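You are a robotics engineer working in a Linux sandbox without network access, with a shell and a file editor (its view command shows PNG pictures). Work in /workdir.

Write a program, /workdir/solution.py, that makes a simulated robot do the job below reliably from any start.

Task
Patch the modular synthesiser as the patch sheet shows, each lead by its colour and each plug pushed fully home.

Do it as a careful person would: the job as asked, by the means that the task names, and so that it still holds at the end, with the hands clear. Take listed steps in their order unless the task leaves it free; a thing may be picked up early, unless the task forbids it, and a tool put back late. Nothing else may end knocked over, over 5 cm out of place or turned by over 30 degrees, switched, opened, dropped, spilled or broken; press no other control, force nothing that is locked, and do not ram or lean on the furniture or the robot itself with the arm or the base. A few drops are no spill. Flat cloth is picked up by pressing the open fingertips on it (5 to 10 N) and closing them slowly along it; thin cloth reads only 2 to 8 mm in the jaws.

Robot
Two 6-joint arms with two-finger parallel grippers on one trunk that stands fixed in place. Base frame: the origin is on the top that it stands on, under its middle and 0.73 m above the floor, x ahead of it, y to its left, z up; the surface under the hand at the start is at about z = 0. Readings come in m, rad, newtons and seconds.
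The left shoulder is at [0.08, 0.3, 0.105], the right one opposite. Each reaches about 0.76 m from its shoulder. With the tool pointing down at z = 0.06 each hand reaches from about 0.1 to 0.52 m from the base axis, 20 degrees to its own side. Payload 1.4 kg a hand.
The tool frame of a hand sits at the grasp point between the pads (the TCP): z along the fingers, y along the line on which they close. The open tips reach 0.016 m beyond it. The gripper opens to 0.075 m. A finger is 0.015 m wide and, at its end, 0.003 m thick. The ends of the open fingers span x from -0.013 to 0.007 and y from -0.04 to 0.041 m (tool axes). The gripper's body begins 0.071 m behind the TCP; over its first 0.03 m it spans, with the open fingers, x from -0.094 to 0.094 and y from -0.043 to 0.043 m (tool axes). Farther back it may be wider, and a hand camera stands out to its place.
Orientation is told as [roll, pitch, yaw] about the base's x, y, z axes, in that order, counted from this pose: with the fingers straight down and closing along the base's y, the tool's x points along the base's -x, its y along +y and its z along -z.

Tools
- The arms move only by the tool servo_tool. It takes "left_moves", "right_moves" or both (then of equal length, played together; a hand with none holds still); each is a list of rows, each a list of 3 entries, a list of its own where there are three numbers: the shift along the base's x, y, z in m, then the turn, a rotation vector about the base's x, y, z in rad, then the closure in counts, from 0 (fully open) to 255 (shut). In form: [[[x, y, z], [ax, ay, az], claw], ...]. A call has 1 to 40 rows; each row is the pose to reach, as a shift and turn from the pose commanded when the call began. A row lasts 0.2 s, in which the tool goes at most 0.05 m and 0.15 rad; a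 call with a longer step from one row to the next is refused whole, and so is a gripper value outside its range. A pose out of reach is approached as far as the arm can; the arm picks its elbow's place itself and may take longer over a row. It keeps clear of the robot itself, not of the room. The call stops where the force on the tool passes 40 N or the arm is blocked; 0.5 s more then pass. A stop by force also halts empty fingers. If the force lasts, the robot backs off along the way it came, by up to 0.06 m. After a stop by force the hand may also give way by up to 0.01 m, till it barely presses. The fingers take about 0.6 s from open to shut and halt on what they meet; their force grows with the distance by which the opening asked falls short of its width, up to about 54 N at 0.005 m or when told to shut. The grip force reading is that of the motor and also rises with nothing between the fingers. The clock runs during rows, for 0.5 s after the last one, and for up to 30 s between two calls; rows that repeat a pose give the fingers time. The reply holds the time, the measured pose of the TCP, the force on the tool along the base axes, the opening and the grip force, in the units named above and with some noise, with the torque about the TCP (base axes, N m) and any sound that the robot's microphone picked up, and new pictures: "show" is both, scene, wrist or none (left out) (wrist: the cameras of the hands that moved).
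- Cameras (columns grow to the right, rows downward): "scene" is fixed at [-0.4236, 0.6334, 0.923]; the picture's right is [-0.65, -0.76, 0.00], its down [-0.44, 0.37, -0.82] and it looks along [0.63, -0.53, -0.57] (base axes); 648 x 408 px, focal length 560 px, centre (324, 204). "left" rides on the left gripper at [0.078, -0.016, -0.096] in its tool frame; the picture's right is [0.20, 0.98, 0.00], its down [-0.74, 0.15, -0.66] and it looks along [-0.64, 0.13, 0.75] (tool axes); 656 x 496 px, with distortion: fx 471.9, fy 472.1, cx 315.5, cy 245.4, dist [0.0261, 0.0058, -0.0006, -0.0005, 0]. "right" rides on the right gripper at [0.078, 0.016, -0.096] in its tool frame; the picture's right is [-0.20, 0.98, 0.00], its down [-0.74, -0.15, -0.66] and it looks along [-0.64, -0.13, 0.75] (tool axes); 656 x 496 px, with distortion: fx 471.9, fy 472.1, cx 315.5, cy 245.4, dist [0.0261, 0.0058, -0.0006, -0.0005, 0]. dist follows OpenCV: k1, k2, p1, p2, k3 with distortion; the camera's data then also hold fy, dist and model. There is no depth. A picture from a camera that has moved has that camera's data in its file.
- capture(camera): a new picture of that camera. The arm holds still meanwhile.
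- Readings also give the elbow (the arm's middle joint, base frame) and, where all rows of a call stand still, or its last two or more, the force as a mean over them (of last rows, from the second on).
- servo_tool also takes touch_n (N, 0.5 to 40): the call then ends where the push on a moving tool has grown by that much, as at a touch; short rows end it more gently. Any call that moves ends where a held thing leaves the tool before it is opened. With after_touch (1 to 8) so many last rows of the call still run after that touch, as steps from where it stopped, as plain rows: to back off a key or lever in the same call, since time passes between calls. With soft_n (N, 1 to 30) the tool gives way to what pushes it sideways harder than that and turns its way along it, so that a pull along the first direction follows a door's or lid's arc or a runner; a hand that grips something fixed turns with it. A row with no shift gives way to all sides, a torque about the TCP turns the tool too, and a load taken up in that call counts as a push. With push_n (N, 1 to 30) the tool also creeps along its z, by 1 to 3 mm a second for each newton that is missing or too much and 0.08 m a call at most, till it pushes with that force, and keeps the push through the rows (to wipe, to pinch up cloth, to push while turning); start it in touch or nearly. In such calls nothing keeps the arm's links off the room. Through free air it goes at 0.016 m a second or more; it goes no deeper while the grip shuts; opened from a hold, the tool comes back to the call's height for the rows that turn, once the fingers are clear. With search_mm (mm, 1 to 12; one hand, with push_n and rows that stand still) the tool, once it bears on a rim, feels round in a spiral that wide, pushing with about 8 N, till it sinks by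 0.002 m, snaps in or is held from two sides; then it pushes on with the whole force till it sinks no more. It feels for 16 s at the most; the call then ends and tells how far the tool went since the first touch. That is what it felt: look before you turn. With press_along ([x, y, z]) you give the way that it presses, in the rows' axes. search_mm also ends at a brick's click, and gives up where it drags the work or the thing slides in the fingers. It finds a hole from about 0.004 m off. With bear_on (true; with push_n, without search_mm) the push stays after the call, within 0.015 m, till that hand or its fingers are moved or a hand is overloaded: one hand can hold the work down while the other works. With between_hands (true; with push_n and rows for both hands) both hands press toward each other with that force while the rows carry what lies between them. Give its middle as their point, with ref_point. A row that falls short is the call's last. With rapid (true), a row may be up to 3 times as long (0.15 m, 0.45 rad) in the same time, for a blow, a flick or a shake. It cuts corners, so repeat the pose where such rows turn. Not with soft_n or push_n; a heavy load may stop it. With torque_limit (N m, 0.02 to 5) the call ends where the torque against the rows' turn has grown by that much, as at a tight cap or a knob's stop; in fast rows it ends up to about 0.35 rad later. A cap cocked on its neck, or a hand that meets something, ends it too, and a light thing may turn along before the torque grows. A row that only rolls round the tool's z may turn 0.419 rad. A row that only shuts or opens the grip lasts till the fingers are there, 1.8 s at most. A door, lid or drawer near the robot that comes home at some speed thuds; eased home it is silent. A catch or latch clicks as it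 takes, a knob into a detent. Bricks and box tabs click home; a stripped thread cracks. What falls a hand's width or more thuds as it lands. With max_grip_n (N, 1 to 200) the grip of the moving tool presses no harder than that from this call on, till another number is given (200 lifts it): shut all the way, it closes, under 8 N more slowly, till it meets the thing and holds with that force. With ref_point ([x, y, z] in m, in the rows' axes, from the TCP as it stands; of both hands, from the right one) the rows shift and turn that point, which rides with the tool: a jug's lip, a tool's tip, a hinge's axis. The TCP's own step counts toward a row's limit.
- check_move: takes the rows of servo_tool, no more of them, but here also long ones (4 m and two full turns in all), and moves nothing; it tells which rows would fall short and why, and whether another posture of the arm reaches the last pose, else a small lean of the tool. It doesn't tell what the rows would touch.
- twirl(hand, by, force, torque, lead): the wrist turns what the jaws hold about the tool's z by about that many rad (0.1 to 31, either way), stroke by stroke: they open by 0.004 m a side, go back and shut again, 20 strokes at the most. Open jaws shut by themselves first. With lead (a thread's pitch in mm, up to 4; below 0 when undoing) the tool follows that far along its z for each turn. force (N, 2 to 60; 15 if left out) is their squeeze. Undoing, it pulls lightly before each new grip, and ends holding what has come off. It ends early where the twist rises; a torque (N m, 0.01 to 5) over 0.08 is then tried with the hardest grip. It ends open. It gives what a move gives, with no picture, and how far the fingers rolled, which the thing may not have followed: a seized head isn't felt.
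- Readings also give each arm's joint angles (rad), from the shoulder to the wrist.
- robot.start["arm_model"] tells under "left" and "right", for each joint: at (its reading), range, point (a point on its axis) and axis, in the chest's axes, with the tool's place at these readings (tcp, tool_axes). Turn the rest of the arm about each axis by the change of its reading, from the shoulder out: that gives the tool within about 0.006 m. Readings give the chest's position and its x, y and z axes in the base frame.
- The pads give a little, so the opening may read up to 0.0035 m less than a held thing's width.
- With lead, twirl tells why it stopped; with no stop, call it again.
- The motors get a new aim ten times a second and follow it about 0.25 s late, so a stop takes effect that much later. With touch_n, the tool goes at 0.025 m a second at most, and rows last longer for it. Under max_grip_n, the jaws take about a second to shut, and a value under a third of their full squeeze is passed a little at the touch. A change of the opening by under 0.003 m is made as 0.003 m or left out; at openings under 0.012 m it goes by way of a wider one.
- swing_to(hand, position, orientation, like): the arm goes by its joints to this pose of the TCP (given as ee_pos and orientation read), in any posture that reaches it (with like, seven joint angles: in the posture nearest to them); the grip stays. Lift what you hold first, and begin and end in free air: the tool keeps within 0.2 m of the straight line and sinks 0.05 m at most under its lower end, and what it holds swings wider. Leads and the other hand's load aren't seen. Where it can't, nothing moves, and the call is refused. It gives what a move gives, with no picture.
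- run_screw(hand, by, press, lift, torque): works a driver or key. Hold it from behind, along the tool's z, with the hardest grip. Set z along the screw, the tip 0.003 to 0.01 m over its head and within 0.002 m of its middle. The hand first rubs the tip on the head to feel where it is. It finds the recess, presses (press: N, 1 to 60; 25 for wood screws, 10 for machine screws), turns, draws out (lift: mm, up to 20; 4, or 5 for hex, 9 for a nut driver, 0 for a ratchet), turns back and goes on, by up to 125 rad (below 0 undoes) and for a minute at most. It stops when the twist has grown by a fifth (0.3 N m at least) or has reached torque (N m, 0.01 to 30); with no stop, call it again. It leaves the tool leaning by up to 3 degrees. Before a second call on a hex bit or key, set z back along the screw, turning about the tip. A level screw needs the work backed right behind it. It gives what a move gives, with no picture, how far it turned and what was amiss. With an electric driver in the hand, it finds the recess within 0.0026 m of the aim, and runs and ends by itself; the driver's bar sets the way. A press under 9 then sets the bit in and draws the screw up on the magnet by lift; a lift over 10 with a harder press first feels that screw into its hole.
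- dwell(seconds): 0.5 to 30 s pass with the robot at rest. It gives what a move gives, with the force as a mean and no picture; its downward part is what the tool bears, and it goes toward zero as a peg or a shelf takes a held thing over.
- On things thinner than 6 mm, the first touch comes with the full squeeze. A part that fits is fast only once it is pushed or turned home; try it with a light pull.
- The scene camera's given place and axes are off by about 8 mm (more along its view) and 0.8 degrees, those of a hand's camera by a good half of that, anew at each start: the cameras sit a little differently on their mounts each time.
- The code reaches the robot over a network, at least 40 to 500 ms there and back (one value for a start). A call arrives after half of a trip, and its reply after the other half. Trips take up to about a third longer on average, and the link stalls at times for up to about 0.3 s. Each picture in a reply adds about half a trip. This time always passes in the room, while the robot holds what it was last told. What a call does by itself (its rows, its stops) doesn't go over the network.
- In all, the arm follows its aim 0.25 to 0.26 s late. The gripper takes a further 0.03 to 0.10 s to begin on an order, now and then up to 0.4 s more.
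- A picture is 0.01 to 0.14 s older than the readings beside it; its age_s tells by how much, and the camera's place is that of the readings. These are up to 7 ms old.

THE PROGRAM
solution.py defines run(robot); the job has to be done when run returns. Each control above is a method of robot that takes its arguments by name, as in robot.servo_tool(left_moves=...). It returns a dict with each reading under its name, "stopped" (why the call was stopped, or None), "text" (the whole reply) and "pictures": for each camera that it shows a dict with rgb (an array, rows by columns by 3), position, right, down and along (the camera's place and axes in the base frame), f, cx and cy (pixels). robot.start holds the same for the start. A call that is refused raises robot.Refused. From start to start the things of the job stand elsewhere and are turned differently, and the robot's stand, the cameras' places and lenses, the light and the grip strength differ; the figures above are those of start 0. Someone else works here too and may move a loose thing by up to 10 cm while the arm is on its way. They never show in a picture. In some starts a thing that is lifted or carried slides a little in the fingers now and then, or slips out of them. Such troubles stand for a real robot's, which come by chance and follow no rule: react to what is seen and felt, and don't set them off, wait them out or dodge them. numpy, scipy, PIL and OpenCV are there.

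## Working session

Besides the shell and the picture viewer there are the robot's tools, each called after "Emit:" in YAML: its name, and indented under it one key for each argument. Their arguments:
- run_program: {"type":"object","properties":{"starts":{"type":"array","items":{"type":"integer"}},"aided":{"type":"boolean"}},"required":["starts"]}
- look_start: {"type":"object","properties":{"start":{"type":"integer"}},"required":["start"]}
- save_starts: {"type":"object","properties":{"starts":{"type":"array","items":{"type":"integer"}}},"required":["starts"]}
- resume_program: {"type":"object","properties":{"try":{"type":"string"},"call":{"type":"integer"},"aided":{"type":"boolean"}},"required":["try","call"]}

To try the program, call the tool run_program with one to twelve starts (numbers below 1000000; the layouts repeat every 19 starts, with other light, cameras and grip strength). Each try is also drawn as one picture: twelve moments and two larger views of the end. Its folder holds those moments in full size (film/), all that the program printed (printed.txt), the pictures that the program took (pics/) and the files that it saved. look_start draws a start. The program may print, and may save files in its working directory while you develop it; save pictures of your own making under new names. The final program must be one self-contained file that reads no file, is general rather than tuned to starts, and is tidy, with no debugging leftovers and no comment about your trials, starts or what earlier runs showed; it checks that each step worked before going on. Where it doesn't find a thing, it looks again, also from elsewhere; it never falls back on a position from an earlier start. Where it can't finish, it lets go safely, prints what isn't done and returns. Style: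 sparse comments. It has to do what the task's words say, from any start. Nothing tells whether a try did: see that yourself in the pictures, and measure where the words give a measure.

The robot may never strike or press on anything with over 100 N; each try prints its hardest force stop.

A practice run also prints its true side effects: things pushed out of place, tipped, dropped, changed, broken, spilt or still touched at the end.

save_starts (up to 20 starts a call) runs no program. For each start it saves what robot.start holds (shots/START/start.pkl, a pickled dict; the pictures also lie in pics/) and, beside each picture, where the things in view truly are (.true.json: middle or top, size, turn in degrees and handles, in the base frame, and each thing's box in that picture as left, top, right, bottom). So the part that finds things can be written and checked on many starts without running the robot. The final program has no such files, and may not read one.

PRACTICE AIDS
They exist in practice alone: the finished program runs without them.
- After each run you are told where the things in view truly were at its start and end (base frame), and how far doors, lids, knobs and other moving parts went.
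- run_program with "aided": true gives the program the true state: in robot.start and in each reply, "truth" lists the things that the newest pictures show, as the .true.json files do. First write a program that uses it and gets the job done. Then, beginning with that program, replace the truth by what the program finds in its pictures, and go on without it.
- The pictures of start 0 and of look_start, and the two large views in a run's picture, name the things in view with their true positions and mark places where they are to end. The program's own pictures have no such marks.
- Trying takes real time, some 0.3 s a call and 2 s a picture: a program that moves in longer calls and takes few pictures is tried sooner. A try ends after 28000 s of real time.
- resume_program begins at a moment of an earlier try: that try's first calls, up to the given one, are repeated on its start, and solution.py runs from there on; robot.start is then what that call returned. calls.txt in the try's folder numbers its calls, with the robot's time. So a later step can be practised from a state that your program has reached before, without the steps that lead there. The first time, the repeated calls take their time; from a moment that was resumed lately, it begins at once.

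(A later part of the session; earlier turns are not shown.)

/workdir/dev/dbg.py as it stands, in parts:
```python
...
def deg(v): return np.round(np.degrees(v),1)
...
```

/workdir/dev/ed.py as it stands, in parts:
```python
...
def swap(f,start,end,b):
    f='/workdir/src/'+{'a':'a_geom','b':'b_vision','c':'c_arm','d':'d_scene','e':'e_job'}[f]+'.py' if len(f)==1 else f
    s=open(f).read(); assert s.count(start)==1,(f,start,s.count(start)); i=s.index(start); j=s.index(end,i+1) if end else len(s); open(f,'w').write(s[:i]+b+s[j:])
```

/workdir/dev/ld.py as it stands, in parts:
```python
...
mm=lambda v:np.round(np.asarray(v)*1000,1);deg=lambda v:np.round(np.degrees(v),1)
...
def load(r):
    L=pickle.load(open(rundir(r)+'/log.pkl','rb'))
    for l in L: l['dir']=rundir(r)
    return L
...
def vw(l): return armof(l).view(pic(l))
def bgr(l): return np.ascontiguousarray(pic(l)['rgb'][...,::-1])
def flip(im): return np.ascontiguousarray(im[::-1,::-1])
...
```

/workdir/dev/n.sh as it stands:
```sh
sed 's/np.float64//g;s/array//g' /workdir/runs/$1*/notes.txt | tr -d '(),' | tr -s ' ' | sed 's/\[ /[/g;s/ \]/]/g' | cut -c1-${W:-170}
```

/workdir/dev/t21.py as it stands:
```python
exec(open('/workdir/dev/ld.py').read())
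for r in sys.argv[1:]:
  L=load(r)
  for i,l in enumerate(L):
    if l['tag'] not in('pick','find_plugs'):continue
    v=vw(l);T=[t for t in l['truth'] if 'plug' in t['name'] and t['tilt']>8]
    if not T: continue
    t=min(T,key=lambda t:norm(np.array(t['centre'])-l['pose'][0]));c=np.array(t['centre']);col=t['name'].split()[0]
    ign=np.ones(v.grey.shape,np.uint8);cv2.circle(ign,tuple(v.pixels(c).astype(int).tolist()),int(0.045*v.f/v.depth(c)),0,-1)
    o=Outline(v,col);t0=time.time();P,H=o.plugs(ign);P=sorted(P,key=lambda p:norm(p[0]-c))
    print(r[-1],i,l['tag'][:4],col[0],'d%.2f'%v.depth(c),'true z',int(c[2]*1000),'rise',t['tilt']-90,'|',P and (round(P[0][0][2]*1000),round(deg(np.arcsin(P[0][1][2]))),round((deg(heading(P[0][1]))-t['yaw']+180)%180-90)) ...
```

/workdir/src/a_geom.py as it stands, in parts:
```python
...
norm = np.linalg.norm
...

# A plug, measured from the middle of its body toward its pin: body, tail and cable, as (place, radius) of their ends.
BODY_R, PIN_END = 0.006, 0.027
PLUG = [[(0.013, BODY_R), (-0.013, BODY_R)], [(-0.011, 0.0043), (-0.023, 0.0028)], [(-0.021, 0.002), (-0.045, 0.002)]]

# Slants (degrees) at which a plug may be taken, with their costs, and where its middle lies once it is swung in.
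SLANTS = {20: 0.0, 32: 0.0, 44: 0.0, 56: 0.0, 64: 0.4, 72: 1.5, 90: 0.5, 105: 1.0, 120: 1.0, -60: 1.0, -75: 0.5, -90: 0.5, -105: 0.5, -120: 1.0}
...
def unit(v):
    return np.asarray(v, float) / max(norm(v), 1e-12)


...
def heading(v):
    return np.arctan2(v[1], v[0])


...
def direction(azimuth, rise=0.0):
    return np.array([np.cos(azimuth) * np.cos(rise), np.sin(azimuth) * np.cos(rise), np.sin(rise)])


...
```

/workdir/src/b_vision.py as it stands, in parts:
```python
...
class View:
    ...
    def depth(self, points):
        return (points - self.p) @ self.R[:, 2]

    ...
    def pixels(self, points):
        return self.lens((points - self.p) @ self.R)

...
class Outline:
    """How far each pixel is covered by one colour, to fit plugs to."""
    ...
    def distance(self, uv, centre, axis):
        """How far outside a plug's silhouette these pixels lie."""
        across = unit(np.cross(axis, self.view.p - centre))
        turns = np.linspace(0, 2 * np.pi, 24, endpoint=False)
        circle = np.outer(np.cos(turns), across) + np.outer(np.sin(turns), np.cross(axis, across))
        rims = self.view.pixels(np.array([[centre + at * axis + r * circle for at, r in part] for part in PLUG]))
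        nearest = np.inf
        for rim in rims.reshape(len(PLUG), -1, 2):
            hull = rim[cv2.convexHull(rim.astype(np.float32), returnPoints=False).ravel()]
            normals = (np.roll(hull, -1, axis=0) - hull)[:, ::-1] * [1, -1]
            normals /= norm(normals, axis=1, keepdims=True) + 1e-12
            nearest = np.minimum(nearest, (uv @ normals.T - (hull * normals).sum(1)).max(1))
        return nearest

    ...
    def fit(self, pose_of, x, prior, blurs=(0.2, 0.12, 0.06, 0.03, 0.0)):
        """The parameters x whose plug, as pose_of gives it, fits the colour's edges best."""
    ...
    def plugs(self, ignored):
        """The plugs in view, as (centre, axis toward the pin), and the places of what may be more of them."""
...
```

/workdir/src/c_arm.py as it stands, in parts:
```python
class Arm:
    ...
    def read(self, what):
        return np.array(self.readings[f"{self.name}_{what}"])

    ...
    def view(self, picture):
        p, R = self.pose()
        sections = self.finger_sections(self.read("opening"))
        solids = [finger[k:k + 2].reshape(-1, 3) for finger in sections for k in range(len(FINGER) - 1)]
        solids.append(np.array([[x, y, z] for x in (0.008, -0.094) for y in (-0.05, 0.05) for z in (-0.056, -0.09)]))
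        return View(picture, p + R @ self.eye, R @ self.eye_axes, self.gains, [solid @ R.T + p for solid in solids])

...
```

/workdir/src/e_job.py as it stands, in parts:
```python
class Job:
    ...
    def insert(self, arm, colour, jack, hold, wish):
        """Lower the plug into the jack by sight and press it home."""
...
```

```bash
cd /workdir; cat > dev/t22.py <<'E'
exec(open('/workdir/dev/ld.py').read())
res=[]
for r in sys.argv[1:]:
  L=load(r)
  for i,l in enumerate(L):
    if l['tag'] not in('pick',):continue
    v=vw(l);T=[t for t in l['truth'] if 'plug' in t['name'] and t['tilt']==90]
    if not T: continue
    t=min(T,key=lambda t:norm(np.array(t['centre'])-l['pose'][0]));c=np.array(t['centre']);col=t['name'].split()[0]
    if norm(c-l['pose'][0])>0.1: continue
    PLUG[:]=[[(0.013, BODY_R), (-0.013, BODY_R)], [(-0.011, 0.0043), (-0.023, 0.0028)], [(-0.021, 0.002), (-0.045, 0.002)]]
    ign=np.ones(v.grey.shape,np.uint8);cv2.circle(ign,tuple(v.pixels(c).astype(int).tolist()),int(0.04*v.f/v.depth(c)),0,-1)
    o=Outline(v,col);P,H=o.plugs(ign);P=sorted(P,key=lambda p:norm(p[0]-c))
    if not P: continue
    def pose_of(x):
        PLUG[:]=[[(x[4], BODY_R), (-x[4], BODY_R)], [(-0.011, x[5]), (x[6], x[7])], [(-0.021, 0.002), (-0.045, 0.002)]]
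        return x[:3],direction(x[3])
    x0=np.r_[P[0][0],heading(P[0][1]),0.013,0.0043,-0.023,0.0028]
    x=o.fit(pose_of,x0,lambda x:(x-x0)*10,blurs=(0.03,0,0));print(i,col,'phi',deg(np.arcsin(unit(x[:3]-v.p)@direction(x[3]))),mm(x[4:]),mm(x[2]));res.append(x[4:])
print(mm(np.median(res,0)))
E
python3 dev/t22.py 019_start9 019_start1 018 | tail -22
```

```text
112 purple phi -19.3 [ 12.9   4.6 -21.9   2.6] 9.1
113 red phi -10.0 [ 13.7   4.8 -22.9   2.8] 1.4
114 red phi -5.9 [ 14.    5.  -23.1   2.7] 0.7
119 green phi -2.5 [ 14.    4.7 -22.6   2.7] 3.0
120 green phi -10.6 [ 13.6   4.7 -22.2   2.9] 3.3
121 green phi -1.9 [ 14.    4.8 -22.7   2.7] 3.0
122 green phi -10.6 [ 13.6   4.7 -22.3   2.9] 2.8
124 green phi -3.2 [ 14.    4.8 -22.5   2.7] 2.8
126 green phi -3.0 [ 14.    4.8 -22.5   2.8] 2.6
128 green phi -4.5 [ 14.    4.6 -22.7   2.8] 2.1
130 purple phi -11.0 [ 13.6   5.3 -22.2   2.2] 17.8
131 purple phi -8.1 [ 13.6   4.9 -22.6   2.8] -19.8
133 purple phi -11.6 [ 13.5   4.8 -22.4   2.9] 6.6
138 green phi -4.5 [ 13.7   4.6 -22.4   2.7] 5.6
151 yellow phi -0.3 [ 13.8   4.6 -22.5   2.7] -0.9
153 yellow phi -2.7 [ 13.7   4.7 -22.3   2.7] 0.5
155 yellow phi 2.6 [ 13.8   4.9 -30.3   0.8] -1.5
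157 yellow phi 9.3 [ 13.8   5.1 -24.3   2.1] -2.2
159 yellow phi 7.7 [ 13.6   4.6 -22.    2.7] -0.1
160 yellow phi 9.0 [ 13.7   4.6 -22.4   2.7] -0.6
162 yellow phi 3.6 [ 13.7   4.9 -29.7  -1. ] -1.6
[ 13.8   4.8 -22.6   2.7]
```

```bash
cd /workdir; cat > dev/t23.py <<'E'
exec(open('/workdir/dev/ld.py').read())
ims=[]
for r,idx in(('018',(114,119,120,99,151)),('019_start9',(21,37,42,26)),('019_start1',(74,75,65))):
  L=load(r)
  for i in idx:
    l=L[i];v=vw(l);T=[t for t in l['truth'] if 'plug' in t['name'] and t['tilt']>8]
    t=min(T,key=lambda t:norm(np.array(t['centre'])-l['pose'][0]));c=np.array(t['centre'])+([-0.011,0,0] if r[-1]!='1' else [-0.018,0.01,0.005])
    u=v.pixels(c);s=0.06*v.f/v.depth(c);im=cv2.getRectSubPix(bgr(l),(int(s),int(s)),tuple(u));ims.append(flip(cv2.resize(im,(330,330),interpolation=cv2.INTER_CUBIC)))
cv2.imwrite('pics/z.png',np.vstack([np.hstack(ims[i:i+4]) for i in range(0,12,4)]))
E
python3 dev/t23.py
```

```text
(no output)
```

View /workdir/pics/z.png

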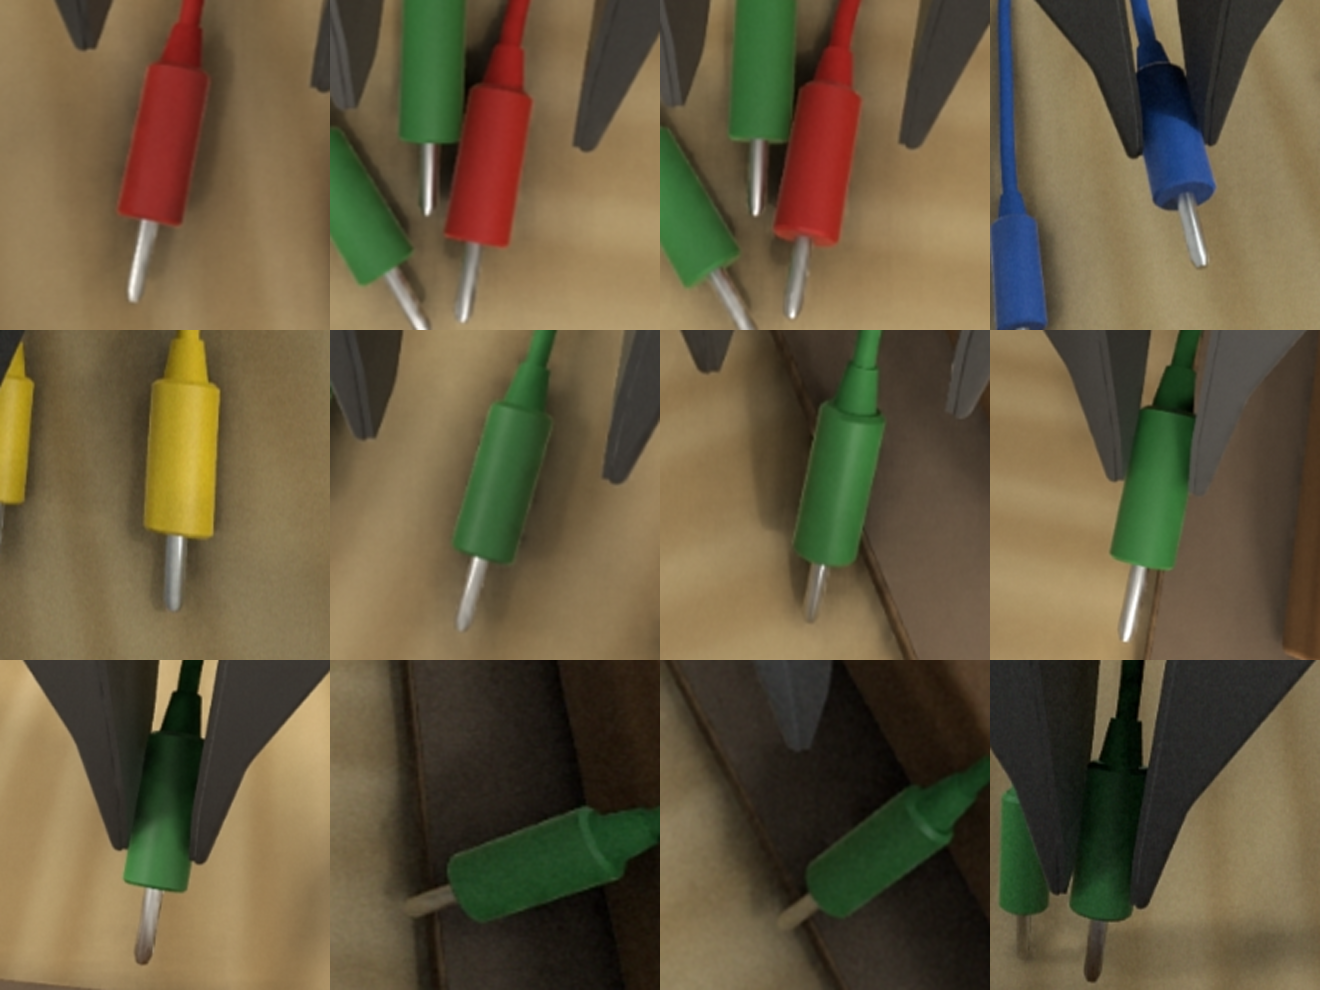

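```bash
cd /workdir; python3 - <<'E'
import sys;sys.path.insert(0,'dev');from ed import *
swap('a','# A plug, measured','# Slants','''# A plug, measured from the middle of its body toward its pin: body, tail and cable, as (place, radius) of their rims.
BODY_R, PIN_END = 0.006, 0.027
PLUG = [np.array([(0.013, 0.0054), (0.0123, BODY_R), (-0.014, BODY_R), (-0.015, 0.005)]),
        np.array([(-0.012, 0.0045), (-0.023, 0.0028)]), np.array([(-0.021, 0.002), (-0.045, 0.002)])]

''')
sub('b','''        rims = self.view.pixels(np.array([[centre + at * axis + r * circle for at, r in part] for part in PLUG]))
        nearest = np.inf
        for rim in rims.reshape(len(PLUG), -1, 2):
''','''        nearest = np.inf
        for part in PLUG:
            rim = self.view.pixels(centre + part[:, :1, None] * axis + part[:, 1:, None] * circle).reshape(-1, 2)
''')
E
python3 dev/t21.py 019_start9 019_start1 | tr -d '(),'; sh dev/n.sh 019_start1 | grep -A62 "28 c68\|29 c68" | grep -v "true" | cut -c1-110 | head -24;  sh dev/n.sh 019_start9 | grep " off \|hold\|true" | cut -c1-110 | grep -A1 "hold\| off"  | grep -v "^--"
```

```text
9 20 find g d0.23 true z 6 rise 0 | 3 -10 5 [9 -9 12 7] 0.6s
9 21 pick g d0.17 true z 6 rise 0 | 2 -8 -1 [20 -8 32 10] 0.4s
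9 36 find g d0.22 true z 14 rise -32 | 14 -41 11 [10 -41 12 -18] 0.3s
9 37 pick g d0.18 true z 14 rise -32 | 15 -35 11 [15 -35 35 2] 0.4s
9 38 find g d0.25 true z 12 rise -25 | 12 -21 9 [10 -37 8 -21] 0.3s
9 39 pick g d0.17 true z 12 rise -25 | 12 -31 11 [11 -31 30 0] 0.4s
9 40 find g d0.25 true z 11 rise -23 | 10 -18 7 [14 -52 11 -19] 0.3s
9 41 pick g d0.17 true z 11 rise -23 | 10 -26 8 [11 -26 31 7] 0.3s
9 53 find b d0.21 true z 6 rise 0 | -1 -5 -2 [4 -4 6 13] 0.6s
9 54 pick b d0.17 true z 6 rise 0 | 0 -1 0 [6 -1 8 10] 0.4s
1 21 find g d0.23 true z 6 rise 0 | 7 -6 5 [13 -15 15 4] 0.6s
1 22 pick g d0.19 true z 6 rise 0 | 7 -10 3 [9 -7 12 9] 0.7s
1 59 find g d0.25 true z 7 rise -4 | 5 -10 1 [9 -7 9 0] 0.6s
1 60 pick g d0.19 true z 7 rise -4 | 6 -2 4 [9 -2 14 29] 0.3s
1 74 find g d0.22 true z 24 rise -50 | 30 -55 -1 [13 -55 23 -4] 0.3s
1 75 pick g d0.20 true z 24 rise -50 | 33 -54 4 [13 -54 41 9] 0.4s
1 76 pick g d0.18 true z 24 rise -50 | 28 -52 3 [19 -52 66 78] 0.3s
1 77 find g d0.25 true z 14 rise -33 | 15 -32 -72 [9 -33 15 -7] 0.3s
1 78 pick g d0.19 true z 14 rise -33 | 17 -32 -72 [11 -32 33 -5] 0.4s
1 79 pick g d0.20 true z 14 rise -33 | 14 -28 -71 [13 -28 36 -1] 0.4s
[29 c68 t111] insert green 6 az 20.3 [-1.1 0.3 13.1] [53.8 0.2] tip [20.7 0.4 29.]
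[30 c70 t115] off [-6.7 -0.9 21.6] False tilt 0 shift [2.7 1.9 0.8] [-1.3 -2.5 1.7]
[31 c72 t117] off [-0.1 -2.1 8.6] False tilt 0.5 shift [3.5 2.5 0.7] [-2.1 -3.6 1.1]
[32 c74 t119] off [-0.2 -0.9 6.5] False tilt 0.3 shift [3.1 2.5 0.6] [-0.8 -2.6 -0.5]
[33 c76 t122] off [0.5 -0.6 -0.8] True tilt 0.7 shift [2.1 0.9 -0.9] [-1.2 0.3 7.3]
[33 c76 t122] tip [22.8 -0.1 24.7] [-3.8 -2.4 -0.]
[34 c78 t124] off [-5. -1.3 9.7] False tilt 0.6 shift [3.4 2.2 0.5] [-1.8 -3.3 -0.6]
[35 c80 t126] off [-2.8 -2.7 9.4] False tilt 0.9 shift [3.4 2.4 0.4] [-1.9 -3.5 0.9]
[36 c82 t128] off [0.4 -1.1 6.5] False tilt 0.7 shift [3.5 2. 0.7] [-1.9 -2.8 0.1]
[37 c84 t129] off [0.1 0.2 5.9] False tilt 0.6 shift [3.1 2. 0.4] [-1. -2.6 0.8]
[38 c86 t132] off [1.1 0.5 0.6] True tilt 1.2 shift [2. 0.6 -1.4] [-3.4 0.8 10.6]
[38 c86 t132] tip [21. 0.3 28.4] [4.9 2. 0.]
[39 c88 t135] off [4.1 3.4 6.8] False tilt 1.1 shift [2.7 0.9 0.7] [-0.2 -1. -0.8]
[40 c90 t136] off [1.8 1.1 8.5] False tilt 1.1 shift [2.7 1.1 0.3] [1.9 3.5 -2.4]
[41 c92 t138] off [0.7 -0.8 7.8] False tilt 1.3 shift [2.5 1.1 0.] [0. 1.8 -1.2]
[42 c94 t140] off [0.2 -1.4 7.8] False tilt 1.5 shift [2.6 1.1 0.5] [1.2 1.5 0.2]
[43 c96 t141] off [-0.2 -0. 5.9] False tilt 1.3 shift [2.7 1.4 0.4] [-0.1 -1.6 1.]
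[44 c98 t144] off [-0.1 -0.4 -0.8] True tilt 1.7 shift [2.3 0.3 -1.3] [-2.8 -0.5 10.9]
[44 c98 t144] tip [23.3 -0.2 23.7] [-5. -2.3 -0.]
[45 c100 t147] off [-6.3 -1.2 6.6] False tilt 1.3 shift [3.5 2. 0.7] [-1. -0.5 -0.8]
[46 c102 t148] off [-2.8 -1.2 8.2] False tilt 1.3 shift [3.9 2.1 0.7] [-0.7 0.7 -1.5]
[47 c104 t150] off [-0.2 -2. 8.9] False tilt 1.5 shift [3.7 2.1 0.5] [-1.7 -3.5 0.4]
[48 c106 t152] off [0.4 -1.7 8.] False tilt 1.7 shift [3.6 2. 0.4] [-0.6 -2.6 0.5]
[49 c108 t153] off [-0.1 0.2 5.] False tilt 1.7 shift [3.5 1.8 0.6] [-1. -2.5 0.9]
[23 c54 t89] hold [-2.7 0.3 14.] [50.4 0.7]
[23 c54 t89] true [0.463 0.304 0.045] -167 90 [0.038 0.051]
[27 c63 t107] hold [-2.1 0.2 13.4] [53.1 0.4]
[27 c63 t107] true [0.3 0.241 0.05] 177 54 [0.03 0.069]
[29 c67 t114] off [-1. -1.5 22.9] False tilt 0.3 shift [-1.1 1.8 0.] [0.9 -1.9 0.6]
[29 c67 t114] true [0.295 0.053 0.1] 121 2 [0.075 0.125]
[30 c69 t116] off [-1.1 -2. 10.7] False tilt 0.9 shift [-0.1 1.8 0.4] [0.1 -4.4 0.5]
[30 c69 t116] true [0.295 0.053 0.087] 121 2 [0.062 0.113]
[31 c71 t118] off [-1. -2.2 7.4] False tilt 0.9 shift [0.4 3.4 -0.3] [-0.1 -0.8 1.4]
[31 c71 t118] true [0.295 0.053 0.084] 120 2 [0.059 0.109]
[32 c73 t119] off [-0.7 -0.2 4.7] False tilt 0.5 shift [0.6 3.1 0.1] [-0.1 -2.9 0.6]
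[32 c73 t119] true [0.295 0.055 0.081] 120 2 [0.056 0.107]
[33 c75 t122] off [-0.2 -0.2 -7.4] True tilt 0.4 shift [0.1 2.2 -1.5] [-0.8 0.2 5.7]
[33 c75 t122] true [0.296 0.055 0.069] 120 2 [0.044 0.094]
[34 c77 t125] off None
[34 c77 t125] true [0.296 0.055 0.067] 120 2 [0.042 0.093]
[35 c79 t127] off None
[35 c79 t127] true [0.296 0.055 0.063] 120 2 [0.038 0.088]
[43 c112 t183] hold [2.4 0.7 20.3] [73.3 -0.6]
[43 c112 t183] true [0.243 0.233 0.056] 91 83 [0.047 0.065]
[46 c119 t195] hold [-3.2 0.7 25.4] [33.8 0.8]
[46 c119 t195] true [0.303 0.239 0.043] -173 31 [0.018 0.068]
[48 c123 t204] off [1. 1. 18.7] False tilt 1.2 shift [-0.3 -0. 0.4] [-2.3 5. -2.3]
[48 c123 t204] true [0.301 -0.102 0.096] 112 2 [0.071 0.122]
[49 c125 t205] off [0.8 -0.3 7.6] False tilt 0.3 shift [0. -0.3 0.5] [3.2 -8.1 2.6]
[49 c125 t205] true [0.301 -0.103 0.085] 112 2 [0.06 0.11]
[50 c127 t209] off [1.1 0.5 -4.8] True tilt 0.6 shift [-1.6 -0.7 -1.2] [0.7 -0.3 4.3]
[50 c127 t209] true [0.301 -0.102 0.073] 112 2 [0.047 0.098]
[51 c129 t212] off [1.2 0.4 -9.4]
[51 c129 t212] true [0.301 -0.102 0.068] 112 2 [0.043 0.093]
[52 c131 t214] off [1.4 0.5 -14.4]
[52 c131 t214] true [0.301 -0.102 0.063] 113 1 [0.038 0.088]
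[56 c146 t244] hold [-1.5 -0.2 14.] [51.7 -0.3]
[56 c146 t244] true [0.572 -0.313 0.051] -180 87 [0.043 0.06]
[58 c150 t253] hold False
[58 c150 t253] true [0.327 -0.138 0.15] -116 55 [0.131 0.17]
```

```bash
cd /workdir && wc -l src/*.py dev/dbg.py && cat src/a_geom.py src/c_arm.py
```

```text
  133 src/a_geom.py
  345 src/b_vision.py
  201 src/c_arm.py
  217 src/d_scene.py
  349 src/e_job.py
   76 dev/dbg.py
 1321 total
"""Patch a modular synthesiser as its patch sheet shows."""
import cv2
import numpy as np
from scipy.optimize import least_squares
from scipy.spatial.transform import Rotation

rad = np.radians
norm = np.linalg.norm
UP = np.array([0.0, 0.0, 1.0])
TOOL_DOWN = np.diag([-1.0, 1.0, -1.0])
JOINTS = [0, 1, 3, 4, 5, 6]
MAX_OPENING = 0.075
STIFFNESS = np.array([80.0, 80.0, 80.0, 10.0, 10.0, 10.0])
USUAL_OFFSETS, OFFSET_SPREAD = rad([0, 1.4, -0.6, 2.3, 0, 0]), rad([1.3, 0.8, 0.8, 1.5, 2, 2])

# In the tool's frame: a fingertip, where a plug is pinched, and a finger's sections (z, thickness, least x).
TIP = np.array([0.005, 0.0015, 0.016])
PINCH = np.array([-0.003, 0.0, 0.012])
FINGER = np.array([[0.016, 0.002, -0.005], [-0.015, 0.0075, -0.022], [-0.036, 0.016, -0.045], [-0.056, 0.024, -0.088]])

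# The panel's frame: x toward the knobs, y to the left, origin in the middle of its face.
COLUMN, ROW, PANEL_Z = 0.052, 0.037, 0.052
SOCKETS = [(c, r) for c in range(6) for r in range(3) if (c, r) not in ((0, 2), (2, 2))]
JACKS = np.array([[0.024 - r * ROW, (2.5 - c) * COLUMN, 0.0] for c, r in SOCKETS])
HALF_DEPTH, HALF_WIDTH = 0.084, 0.169
SHEET_SCALE, SHEET_LEAN = 1.067, rad(30)

# A plug, measured from the middle of its body toward its pin: body, tail and cable, as (place, radius) of their rims.
BODY_R, PIN_END = 0.006, 0.027
PLUG = [np.array([(0.013, 0.0054), (0.0123, BODY_R), (-0.014, BODY_R), (-0.015, 0.005)]),
        np.array([(-0.012, 0.0045), (-0.023, 0.0028)]), np.array([(-0.021, 0.002), (-0.045, 0.002)])]

# Slants (degrees) at which a plug may be taken, with their costs, and where its middle lies once it is swung in.
SLANTS = {20: 0.0, 32: 0.0, 44: 0.0, 56: 0.0, 64: 0.4, 72: 1.5, 90: 0.5, 105: 1.0, 120: 1.0, -60: 1.0, -75: 0.5, -90: 0.5, -105: 0.5, -120: 1.0}
WIPED = np.array([-0.005, 0.0, 0.015])

# Hue from, hue to (degrees) and least saturation.
COLOURS = {"red": (-15, 10, 0.45), "orange": (13, 28.5, 0.63), "yellow": (42, 60, 0.58),
           "green": (90, 160, 0.28), "blue": (200, 235, 0.38), "purple": (245, 300, 0.28)}


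def unit(v):
    return np.asarray(v, float) / max(norm(v), 1e-12)


def rot(v):
    return cv2.Rodrigues(np.asarray(v, float))[0]


def rotvec(R):
    return Rotation.from_matrix(R).as_rotvec()


def yawed(angle):
    return rot([0.0, 0.0, angle])


def heading(v):
    return np.arctan2(v[1], v[0])


def level(v):
    return np.array([v[0], v[1], 0.0])


def direction(azimuth, rise=0.0):
    return np.array([np.cos(azimuth) * np.cos(rise), np.sin(azimuth) * np.cos(rise), np.sin(rise)])


def wrapped(angle):
    return (angle + np.pi) % (2 * np.pi) - np.pi


def angle_between(a, b):
    return np.arccos(np.clip(unit(a) @ unit(b), -1, 1))


def turn_onto(a, b):
    return rot(unit(np.cross(a, b)) * angle_between(a, b))


def facing(azimuth, lean=0.0):
    """Tool axes with the camera looking toward the azimuth and the fingers leaning that way."""
    return yawed(azimuth) @ rot([0.0, -lean, 0.0]) @ TOOL_DOWN


def holding(axis, slant, roll=0.0):
    """Tool axes that hold a plug with this axis from above, its pin slanting toward the camera by that much."""
    down = rot(axis * roll) @ unit(axis * axis[2] - UP) * np.sign(slant)
    x, z = axis * np.sin(slant) - down * np.cos(slant), axis * np.cos(slant) + down * np.sin(slant)
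    return np.c_[x, np.cross(z, x), z]


def claw_for(opening):
    return int(round(255 * (1 - opening / MAX_OPENING)))


class Chain:
    """An arm's kinematics."""

    def __init__(self, model, chest):
        self.home = np.array(model["at"])[JOINTS]
        self.low, self.high = np.array(model["range"])[JOINTS].T
        self.high[3] -= rad(4)
        self.points = np.array(model["point"])[JOINTS] + chest
        self.axes = np.array([unit(a) for a in np.array(model["axis"])[JOINTS]])
        self.tcp = np.array(model["tcp"]) + chest
        self.tool = Rotation.from_matrix(np.array(model["tool_axes"]).T).as_matrix()

    def forward(self, q):
        """The tool's place and axes, and each joint's point and axis."""
        R, t = np.eye(3), np.zeros(3)
        points, axes = np.empty((6, 3)), np.empty((6, 3))
        for i, (point, axis) in enumerate(zip(self.points, self.axes)):
            points[i], axes[i] = R @ point + t, R @ axis
            R = R @ rot(axis * (q[i] - self.home[i]))
            t = points[i] - R @ point
        return R @ self.tcp + t, R @ self.tool, points, axes

    def inverse(self, p, R, q=None, shift=0.0, margin=0.0, weight=0.2):
        """Joint angles nearest to the pose, and by how much they miss it."""
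        q = (self.home if q is None else q).copy()
        miss = np.inf
        for _ in range(60):
            at, axes_at, points, axes = self.forward(q)
            error = np.r_[p - at, weight * rotvec(R @ axes_at.T)]
            before, miss = miss, norm(error)
            if miss < 2e-5 or abs(before - miss) < 2e-3 * miss:
                break
            J = np.vstack([np.cross(axes, at - points).T, weight * axes.T])
            step = np.linalg.solve(J.T @ J + 1e-4 * np.eye(6), J.T @ error)
            q = np.clip(q + step * min(1, 0.5 / abs(step).max()), self.low + shift + margin, self.high + shift - margin)
        return q, miss


class Arm:
    """One arm. Poses are true ones: the readings corrected by the joint offsets found at the start."""

    def __init__(self, robot, name, readings):
        self.robot, self.name, self.readings = robot, name, readings
        self.side = 1 if name == "left" else -1
        self.chain = Chain(readings["arm_model"][name], np.array(readings["chest position"]))
        self.base = level(self.chain.points[0])
        self.offsets = USUAL_OFFSETS
        self.gains = np.ones(3)
        self.claw = 0
        self.sounds = ""
        picture = readings["pictures"][name]
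        p, R = self.aim = self.read_pose()
        axes = np.c_[picture["right"], picture["down"], picture["along"]]
        self.eye, self.eye_axes = R.T @ (picture["position"] - p), Rotation.from_matrix(R.T @ axes).as_matrix()

    def read(self, what):
        return np.array(self.readings[f"{self.name}_{what}"])

    def read_pose(self):
        return self.read("ee_pos"), Rotation.from_euler("xyz", self.read("orientation")).as_matrix() @ TOOL_DOWN

    def read_joints(self):
        q = self.read("joint angles")[JOINTS]
        at, axes_at, points, axes = self.chain.forward(q)
        p, R = self.read_pose()
        J = np.vstack([np.cross(axes, at - points).T, 0.2 * axes.T])
        return q + np.linalg.solve(J.T @ J + 1e-3 * np.eye(6), J.T @ np.r_[p - at, 0.2 * rotvec(R @ axes_at.T)])

    def joints(self):
        return self.read_joints() + self.offsets

    def aimed_joints(self):
        return self.chain.inverse(*self.aim, self.read_joints())[0] + self.offsets

    def pose(self, q=None):
        return self.chain.forward(self.joints() if q is None else q)[:2]

    def place_of(self, point):
        p, R = self.pose()
        return p + R @ point

    def nearest(self, p, R, near=None, margin=0.02, weight=0.2):
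        return self.chain.inverse(np.asarray(p, float), R, near, self.offsets, margin, weight)

    def seed(self, p, R):
        outward = heading(p - self.base)
        q = self.chain.home.copy()
        q[[0, 5]] = np.sign(self.chain.axes[[0, 5], 2]) * [outward, wrapped(heading(R[:, 1]) - np.pi / 2 - outward)]
        return q

    def solve(self, p, R, margin=0.04):
        near = self.seed(p, R)
        if abs(near[5]) > 2.7:
            return None
        q, miss = self.nearest(p, R, near, margin)
        return q if miss < 5e-4 else None

    def note(self, reply):
        self.readings.update(reply)
        self.sounds += str(reply.get("heard") or "")
        return reply

    def send(self, path, claw=None, **options):
        """Aim at these joint angles, one row each or more where the step is long. False if the arm was stopped."""
        self.claw = self.claw if claw is None else int(claw)
        aims = [self.aim]
        for q in path:
            (p0, R0), (p, R) = aims[-1], self.pose(np.clip(q - self.offsets, self.chain.low, self.chain.high))
            turn = rotvec(R @ R0.T)
            count = int(max(norm(p - p0) / 0.048, norm(turn) / 0.145)) + 1
            aims += [(p0 + (p - p0) * k / count, rot(turn * k / count) @ R0) for k in range(1, count + 1)]
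        for first in range(1, len(aims), 40):
            p0, R0 = self.aim
            rows = aims[first:first + 40]
            moves = [[(p - p0).tolist(), rotvec(R @ R0.T).tolist(), self.claw] for p, R in rows]
            if self.note(self.robot.servo_tool(**{f"{self.name}_moves": moves}, **options))["stopped"]:
                self.aim = self.read_pose()
                return False
            self.aim = rows[-1]
        return True

    def trim(self):
        """At rest in free air: draw the remembered aim, which drifts, toward where the arm is."""
        (aim, aimed), (p, R) = self.aim, self.read_pose()
        self.aim = aim + np.clip(0.25 * (p - aim), -0.001, 0.001), rot(np.clip(0.25 * rotvec(R @ aimed.T), -0.004, 0.004)) @ aimed

    def between(self, q0, q1, step=0.035):
        poses = [self.pose(q0 + (q1 - q0) * k / 4) for k in range(5)]
        steps = [max(norm(a[0] - b[0]) / step, norm(rotvec(a[1] @ b[1].T)) / 0.13) for a, b in zip(poses, poses[1:])]
        count = int(4 * max(steps)) + 1
        return [q0 + (q1 - q0) * k / count for k in range(1, count + 1)]

    def through(self, stations, step=0.035):
        stations = [self.aimed_joints(), *stations]
        return [q for a, b in zip(stations, stations[1:]) for q in self.between(a, b, step)]

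    def shifted(self, q, shift, weight=0.2):
        p, R = self.pose(q)
        return self.nearest(p + shift, R, q, 0.01, weight)[0]

    def nudge(self, shift, step=0.008):
        return self.send(self.through([self.shifted(self.aimed_joints(), shift)], step))

    def bring(self, point, target, R, step=0.012):
        return self.send(self.through([self.nearest(target - R @ point, R, self.aimed_joints(), 0.01, 0.05)[0]], step))

    def settle(self, point, target, along):
        """Work against the joints' friction until a point of the tool lies on the line through the target."""
        for _ in range(3):
            error = target - self.place_of(point)
            error -= along * (error @ along)
            if norm(error) < 0.0015:
                break
            self.nudge(0.8 * error)

    def pushing(self, q, force, point):
        """The aim that makes the soft joints, standing at q, bear with this force on a point of the tool."""
        p, R, points, axes = self.chain.forward(q)
        return q + np.cross(axes, p + R @ point - points) @ force / STIFFNESS

    def grip(self, claw, **options):
        return self.send([self.aimed_joints()] * (4 if claw == 255 else 2), claw, **options)

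    def finger_sections(self, opening):
        return np.array([[[[x, way * (opening / 2 + y), z] for x, y in ((0.0065, 0), (0.0065, thick), (rear, 0.6 * thick), (rear, 0))]
                          for z, thick, rear in FINGER] for way in (1, -1)])

    def view(self, picture):
        p, R = self.pose()
        sections = self.finger_sections(self.read("opening"))
        solids = [finger[k:k + 2].reshape(-1, 3) for finger in sections for k in range(len(FINGER) - 1)]
        solids.append(np.array([[x, y, z] for x in (0.008, -0.094) for y in (-0.05, 0.05) for z in (-0.056, -0.09)]))
        return View(picture, p + R @ self.eye, R @ self.eye_axes, self.gains, [solid @ R.T + p for solid in solids])

    def look(self):
        return self.view(self.note(self.robot.capture(camera=self.name))["pictures"][self.name])

    def spheres(self, q, opening):
        """Middles and radii of spheres that cover the hand and the arm, with some room to spare."""
        p, R, points, axes = self.chain.forward(q)
        sections = self.finger_sections(opening)
        shares = np.linspace(0, 1, 5)[:, None, None, None, None]
        fingers = (sections[:, :-1] * (1 - shares) + sections[:, 1:] * shares).reshape(-1, 3)
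        plate = [[x, y, -0.075] for x in (0.004, -0.044, -0.09) for y in (-0.04, 0.04)]
        hand = np.vstack([fingers, plate, [self.eye, [0.03, 0, -0.11], [-0.044, 0, -0.115], [-0.044, 0, -0.165]]])
        links = [points[4] + 0.02 * axes[4], *np.linspace(points[3], points[2], 5), *np.linspace(points[2], self.base, 5)]
        radii = np.r_[0.001 + 0.09 * (0.016 - fingers[:, 2]), [0.012] * 6, 0.022, 0.015, 0.04, 0.04, [0.048] * 11]
        return np.vstack([hand @ R.T + p, links]), radii

    def find_eye(self, views):
        """Correct the camera's place on the hand by where it sees the open fingertips."""
        view = views[0]
        dark = (np.mean([v.dark() for v in views], axis=0) > 0.6).astype(np.uint8)
        tips = np.array([TIP * [1, way, 1] + [0, way * self.read("opening") / 2, 0] for way in (1, -1)])
        seen = [find_fingertip(dark, uv) for uv in view.lens((tips - self.eye) @ self.eye_axes)]
        if any(uv is None for uv in seen):
            return False

        def residuals(x):
            uv = view.lens((tips - self.eye - x[:3]) @ self.eye_axes @ rot(x[3:]))
            return np.r_[(uv - seen).ravel() / 0.3, x[:3] / 0.01, x[3:] / 0.005]

        x = least_squares(residuals, np.zeros(6)).x
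        self.eye, self.eye_axes = self.eye + x[:3], self.eye_axes @ rot(x[3:])
        return True

    def held_plug(self, view, colour, guess, with_pin=False):
        """How a plug of that colour sits in the fingers (see in_hand), or None."""
        if not 0.008 < self.read("opening") < 0.0138:
            return None
        p, R = self.pose()
        outline = Outline(view, colour, dimmest=0.04)
        usual = np.array([guess[0], 0, guess[2], guess[3], 0])

        def pose_of(x):
            centre, axis = in_hand(x)
            return p + R @ centre, R @ axis

        def prior(x):
            return (x - usual) / [0.004, 0.0004, 0.004, 0.15, 0.01]

        def pinned(x):
            centre, axis = pose_of(x)
            return np.r_[prior(x), (view.pixels(centre + PIN_END * axis) - end) / 0.5]

        fits = []
        for shift in (0, 0.006, -0.006):
            x = outline.fit(pose_of, usual + shift * np.r_[in_hand(usual)[1], 0, 0], prior)
            seen, wrong = outline.judge(*pose_of(x))
            fits.append((wrong + (seen < 0.15), x))
            if fits[-1][0] < 0.04:
                break
        wrong, x = min(fits, key=lambda fit: fit[0])
        if wrong > 0.2:
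            return None
        end = find_pin_end(view, *pose_of(x)) if with_pin else None
        return x if end is None else outline.fit(pose_of, x, pinned, blurs=(0.0, 0.0))
```

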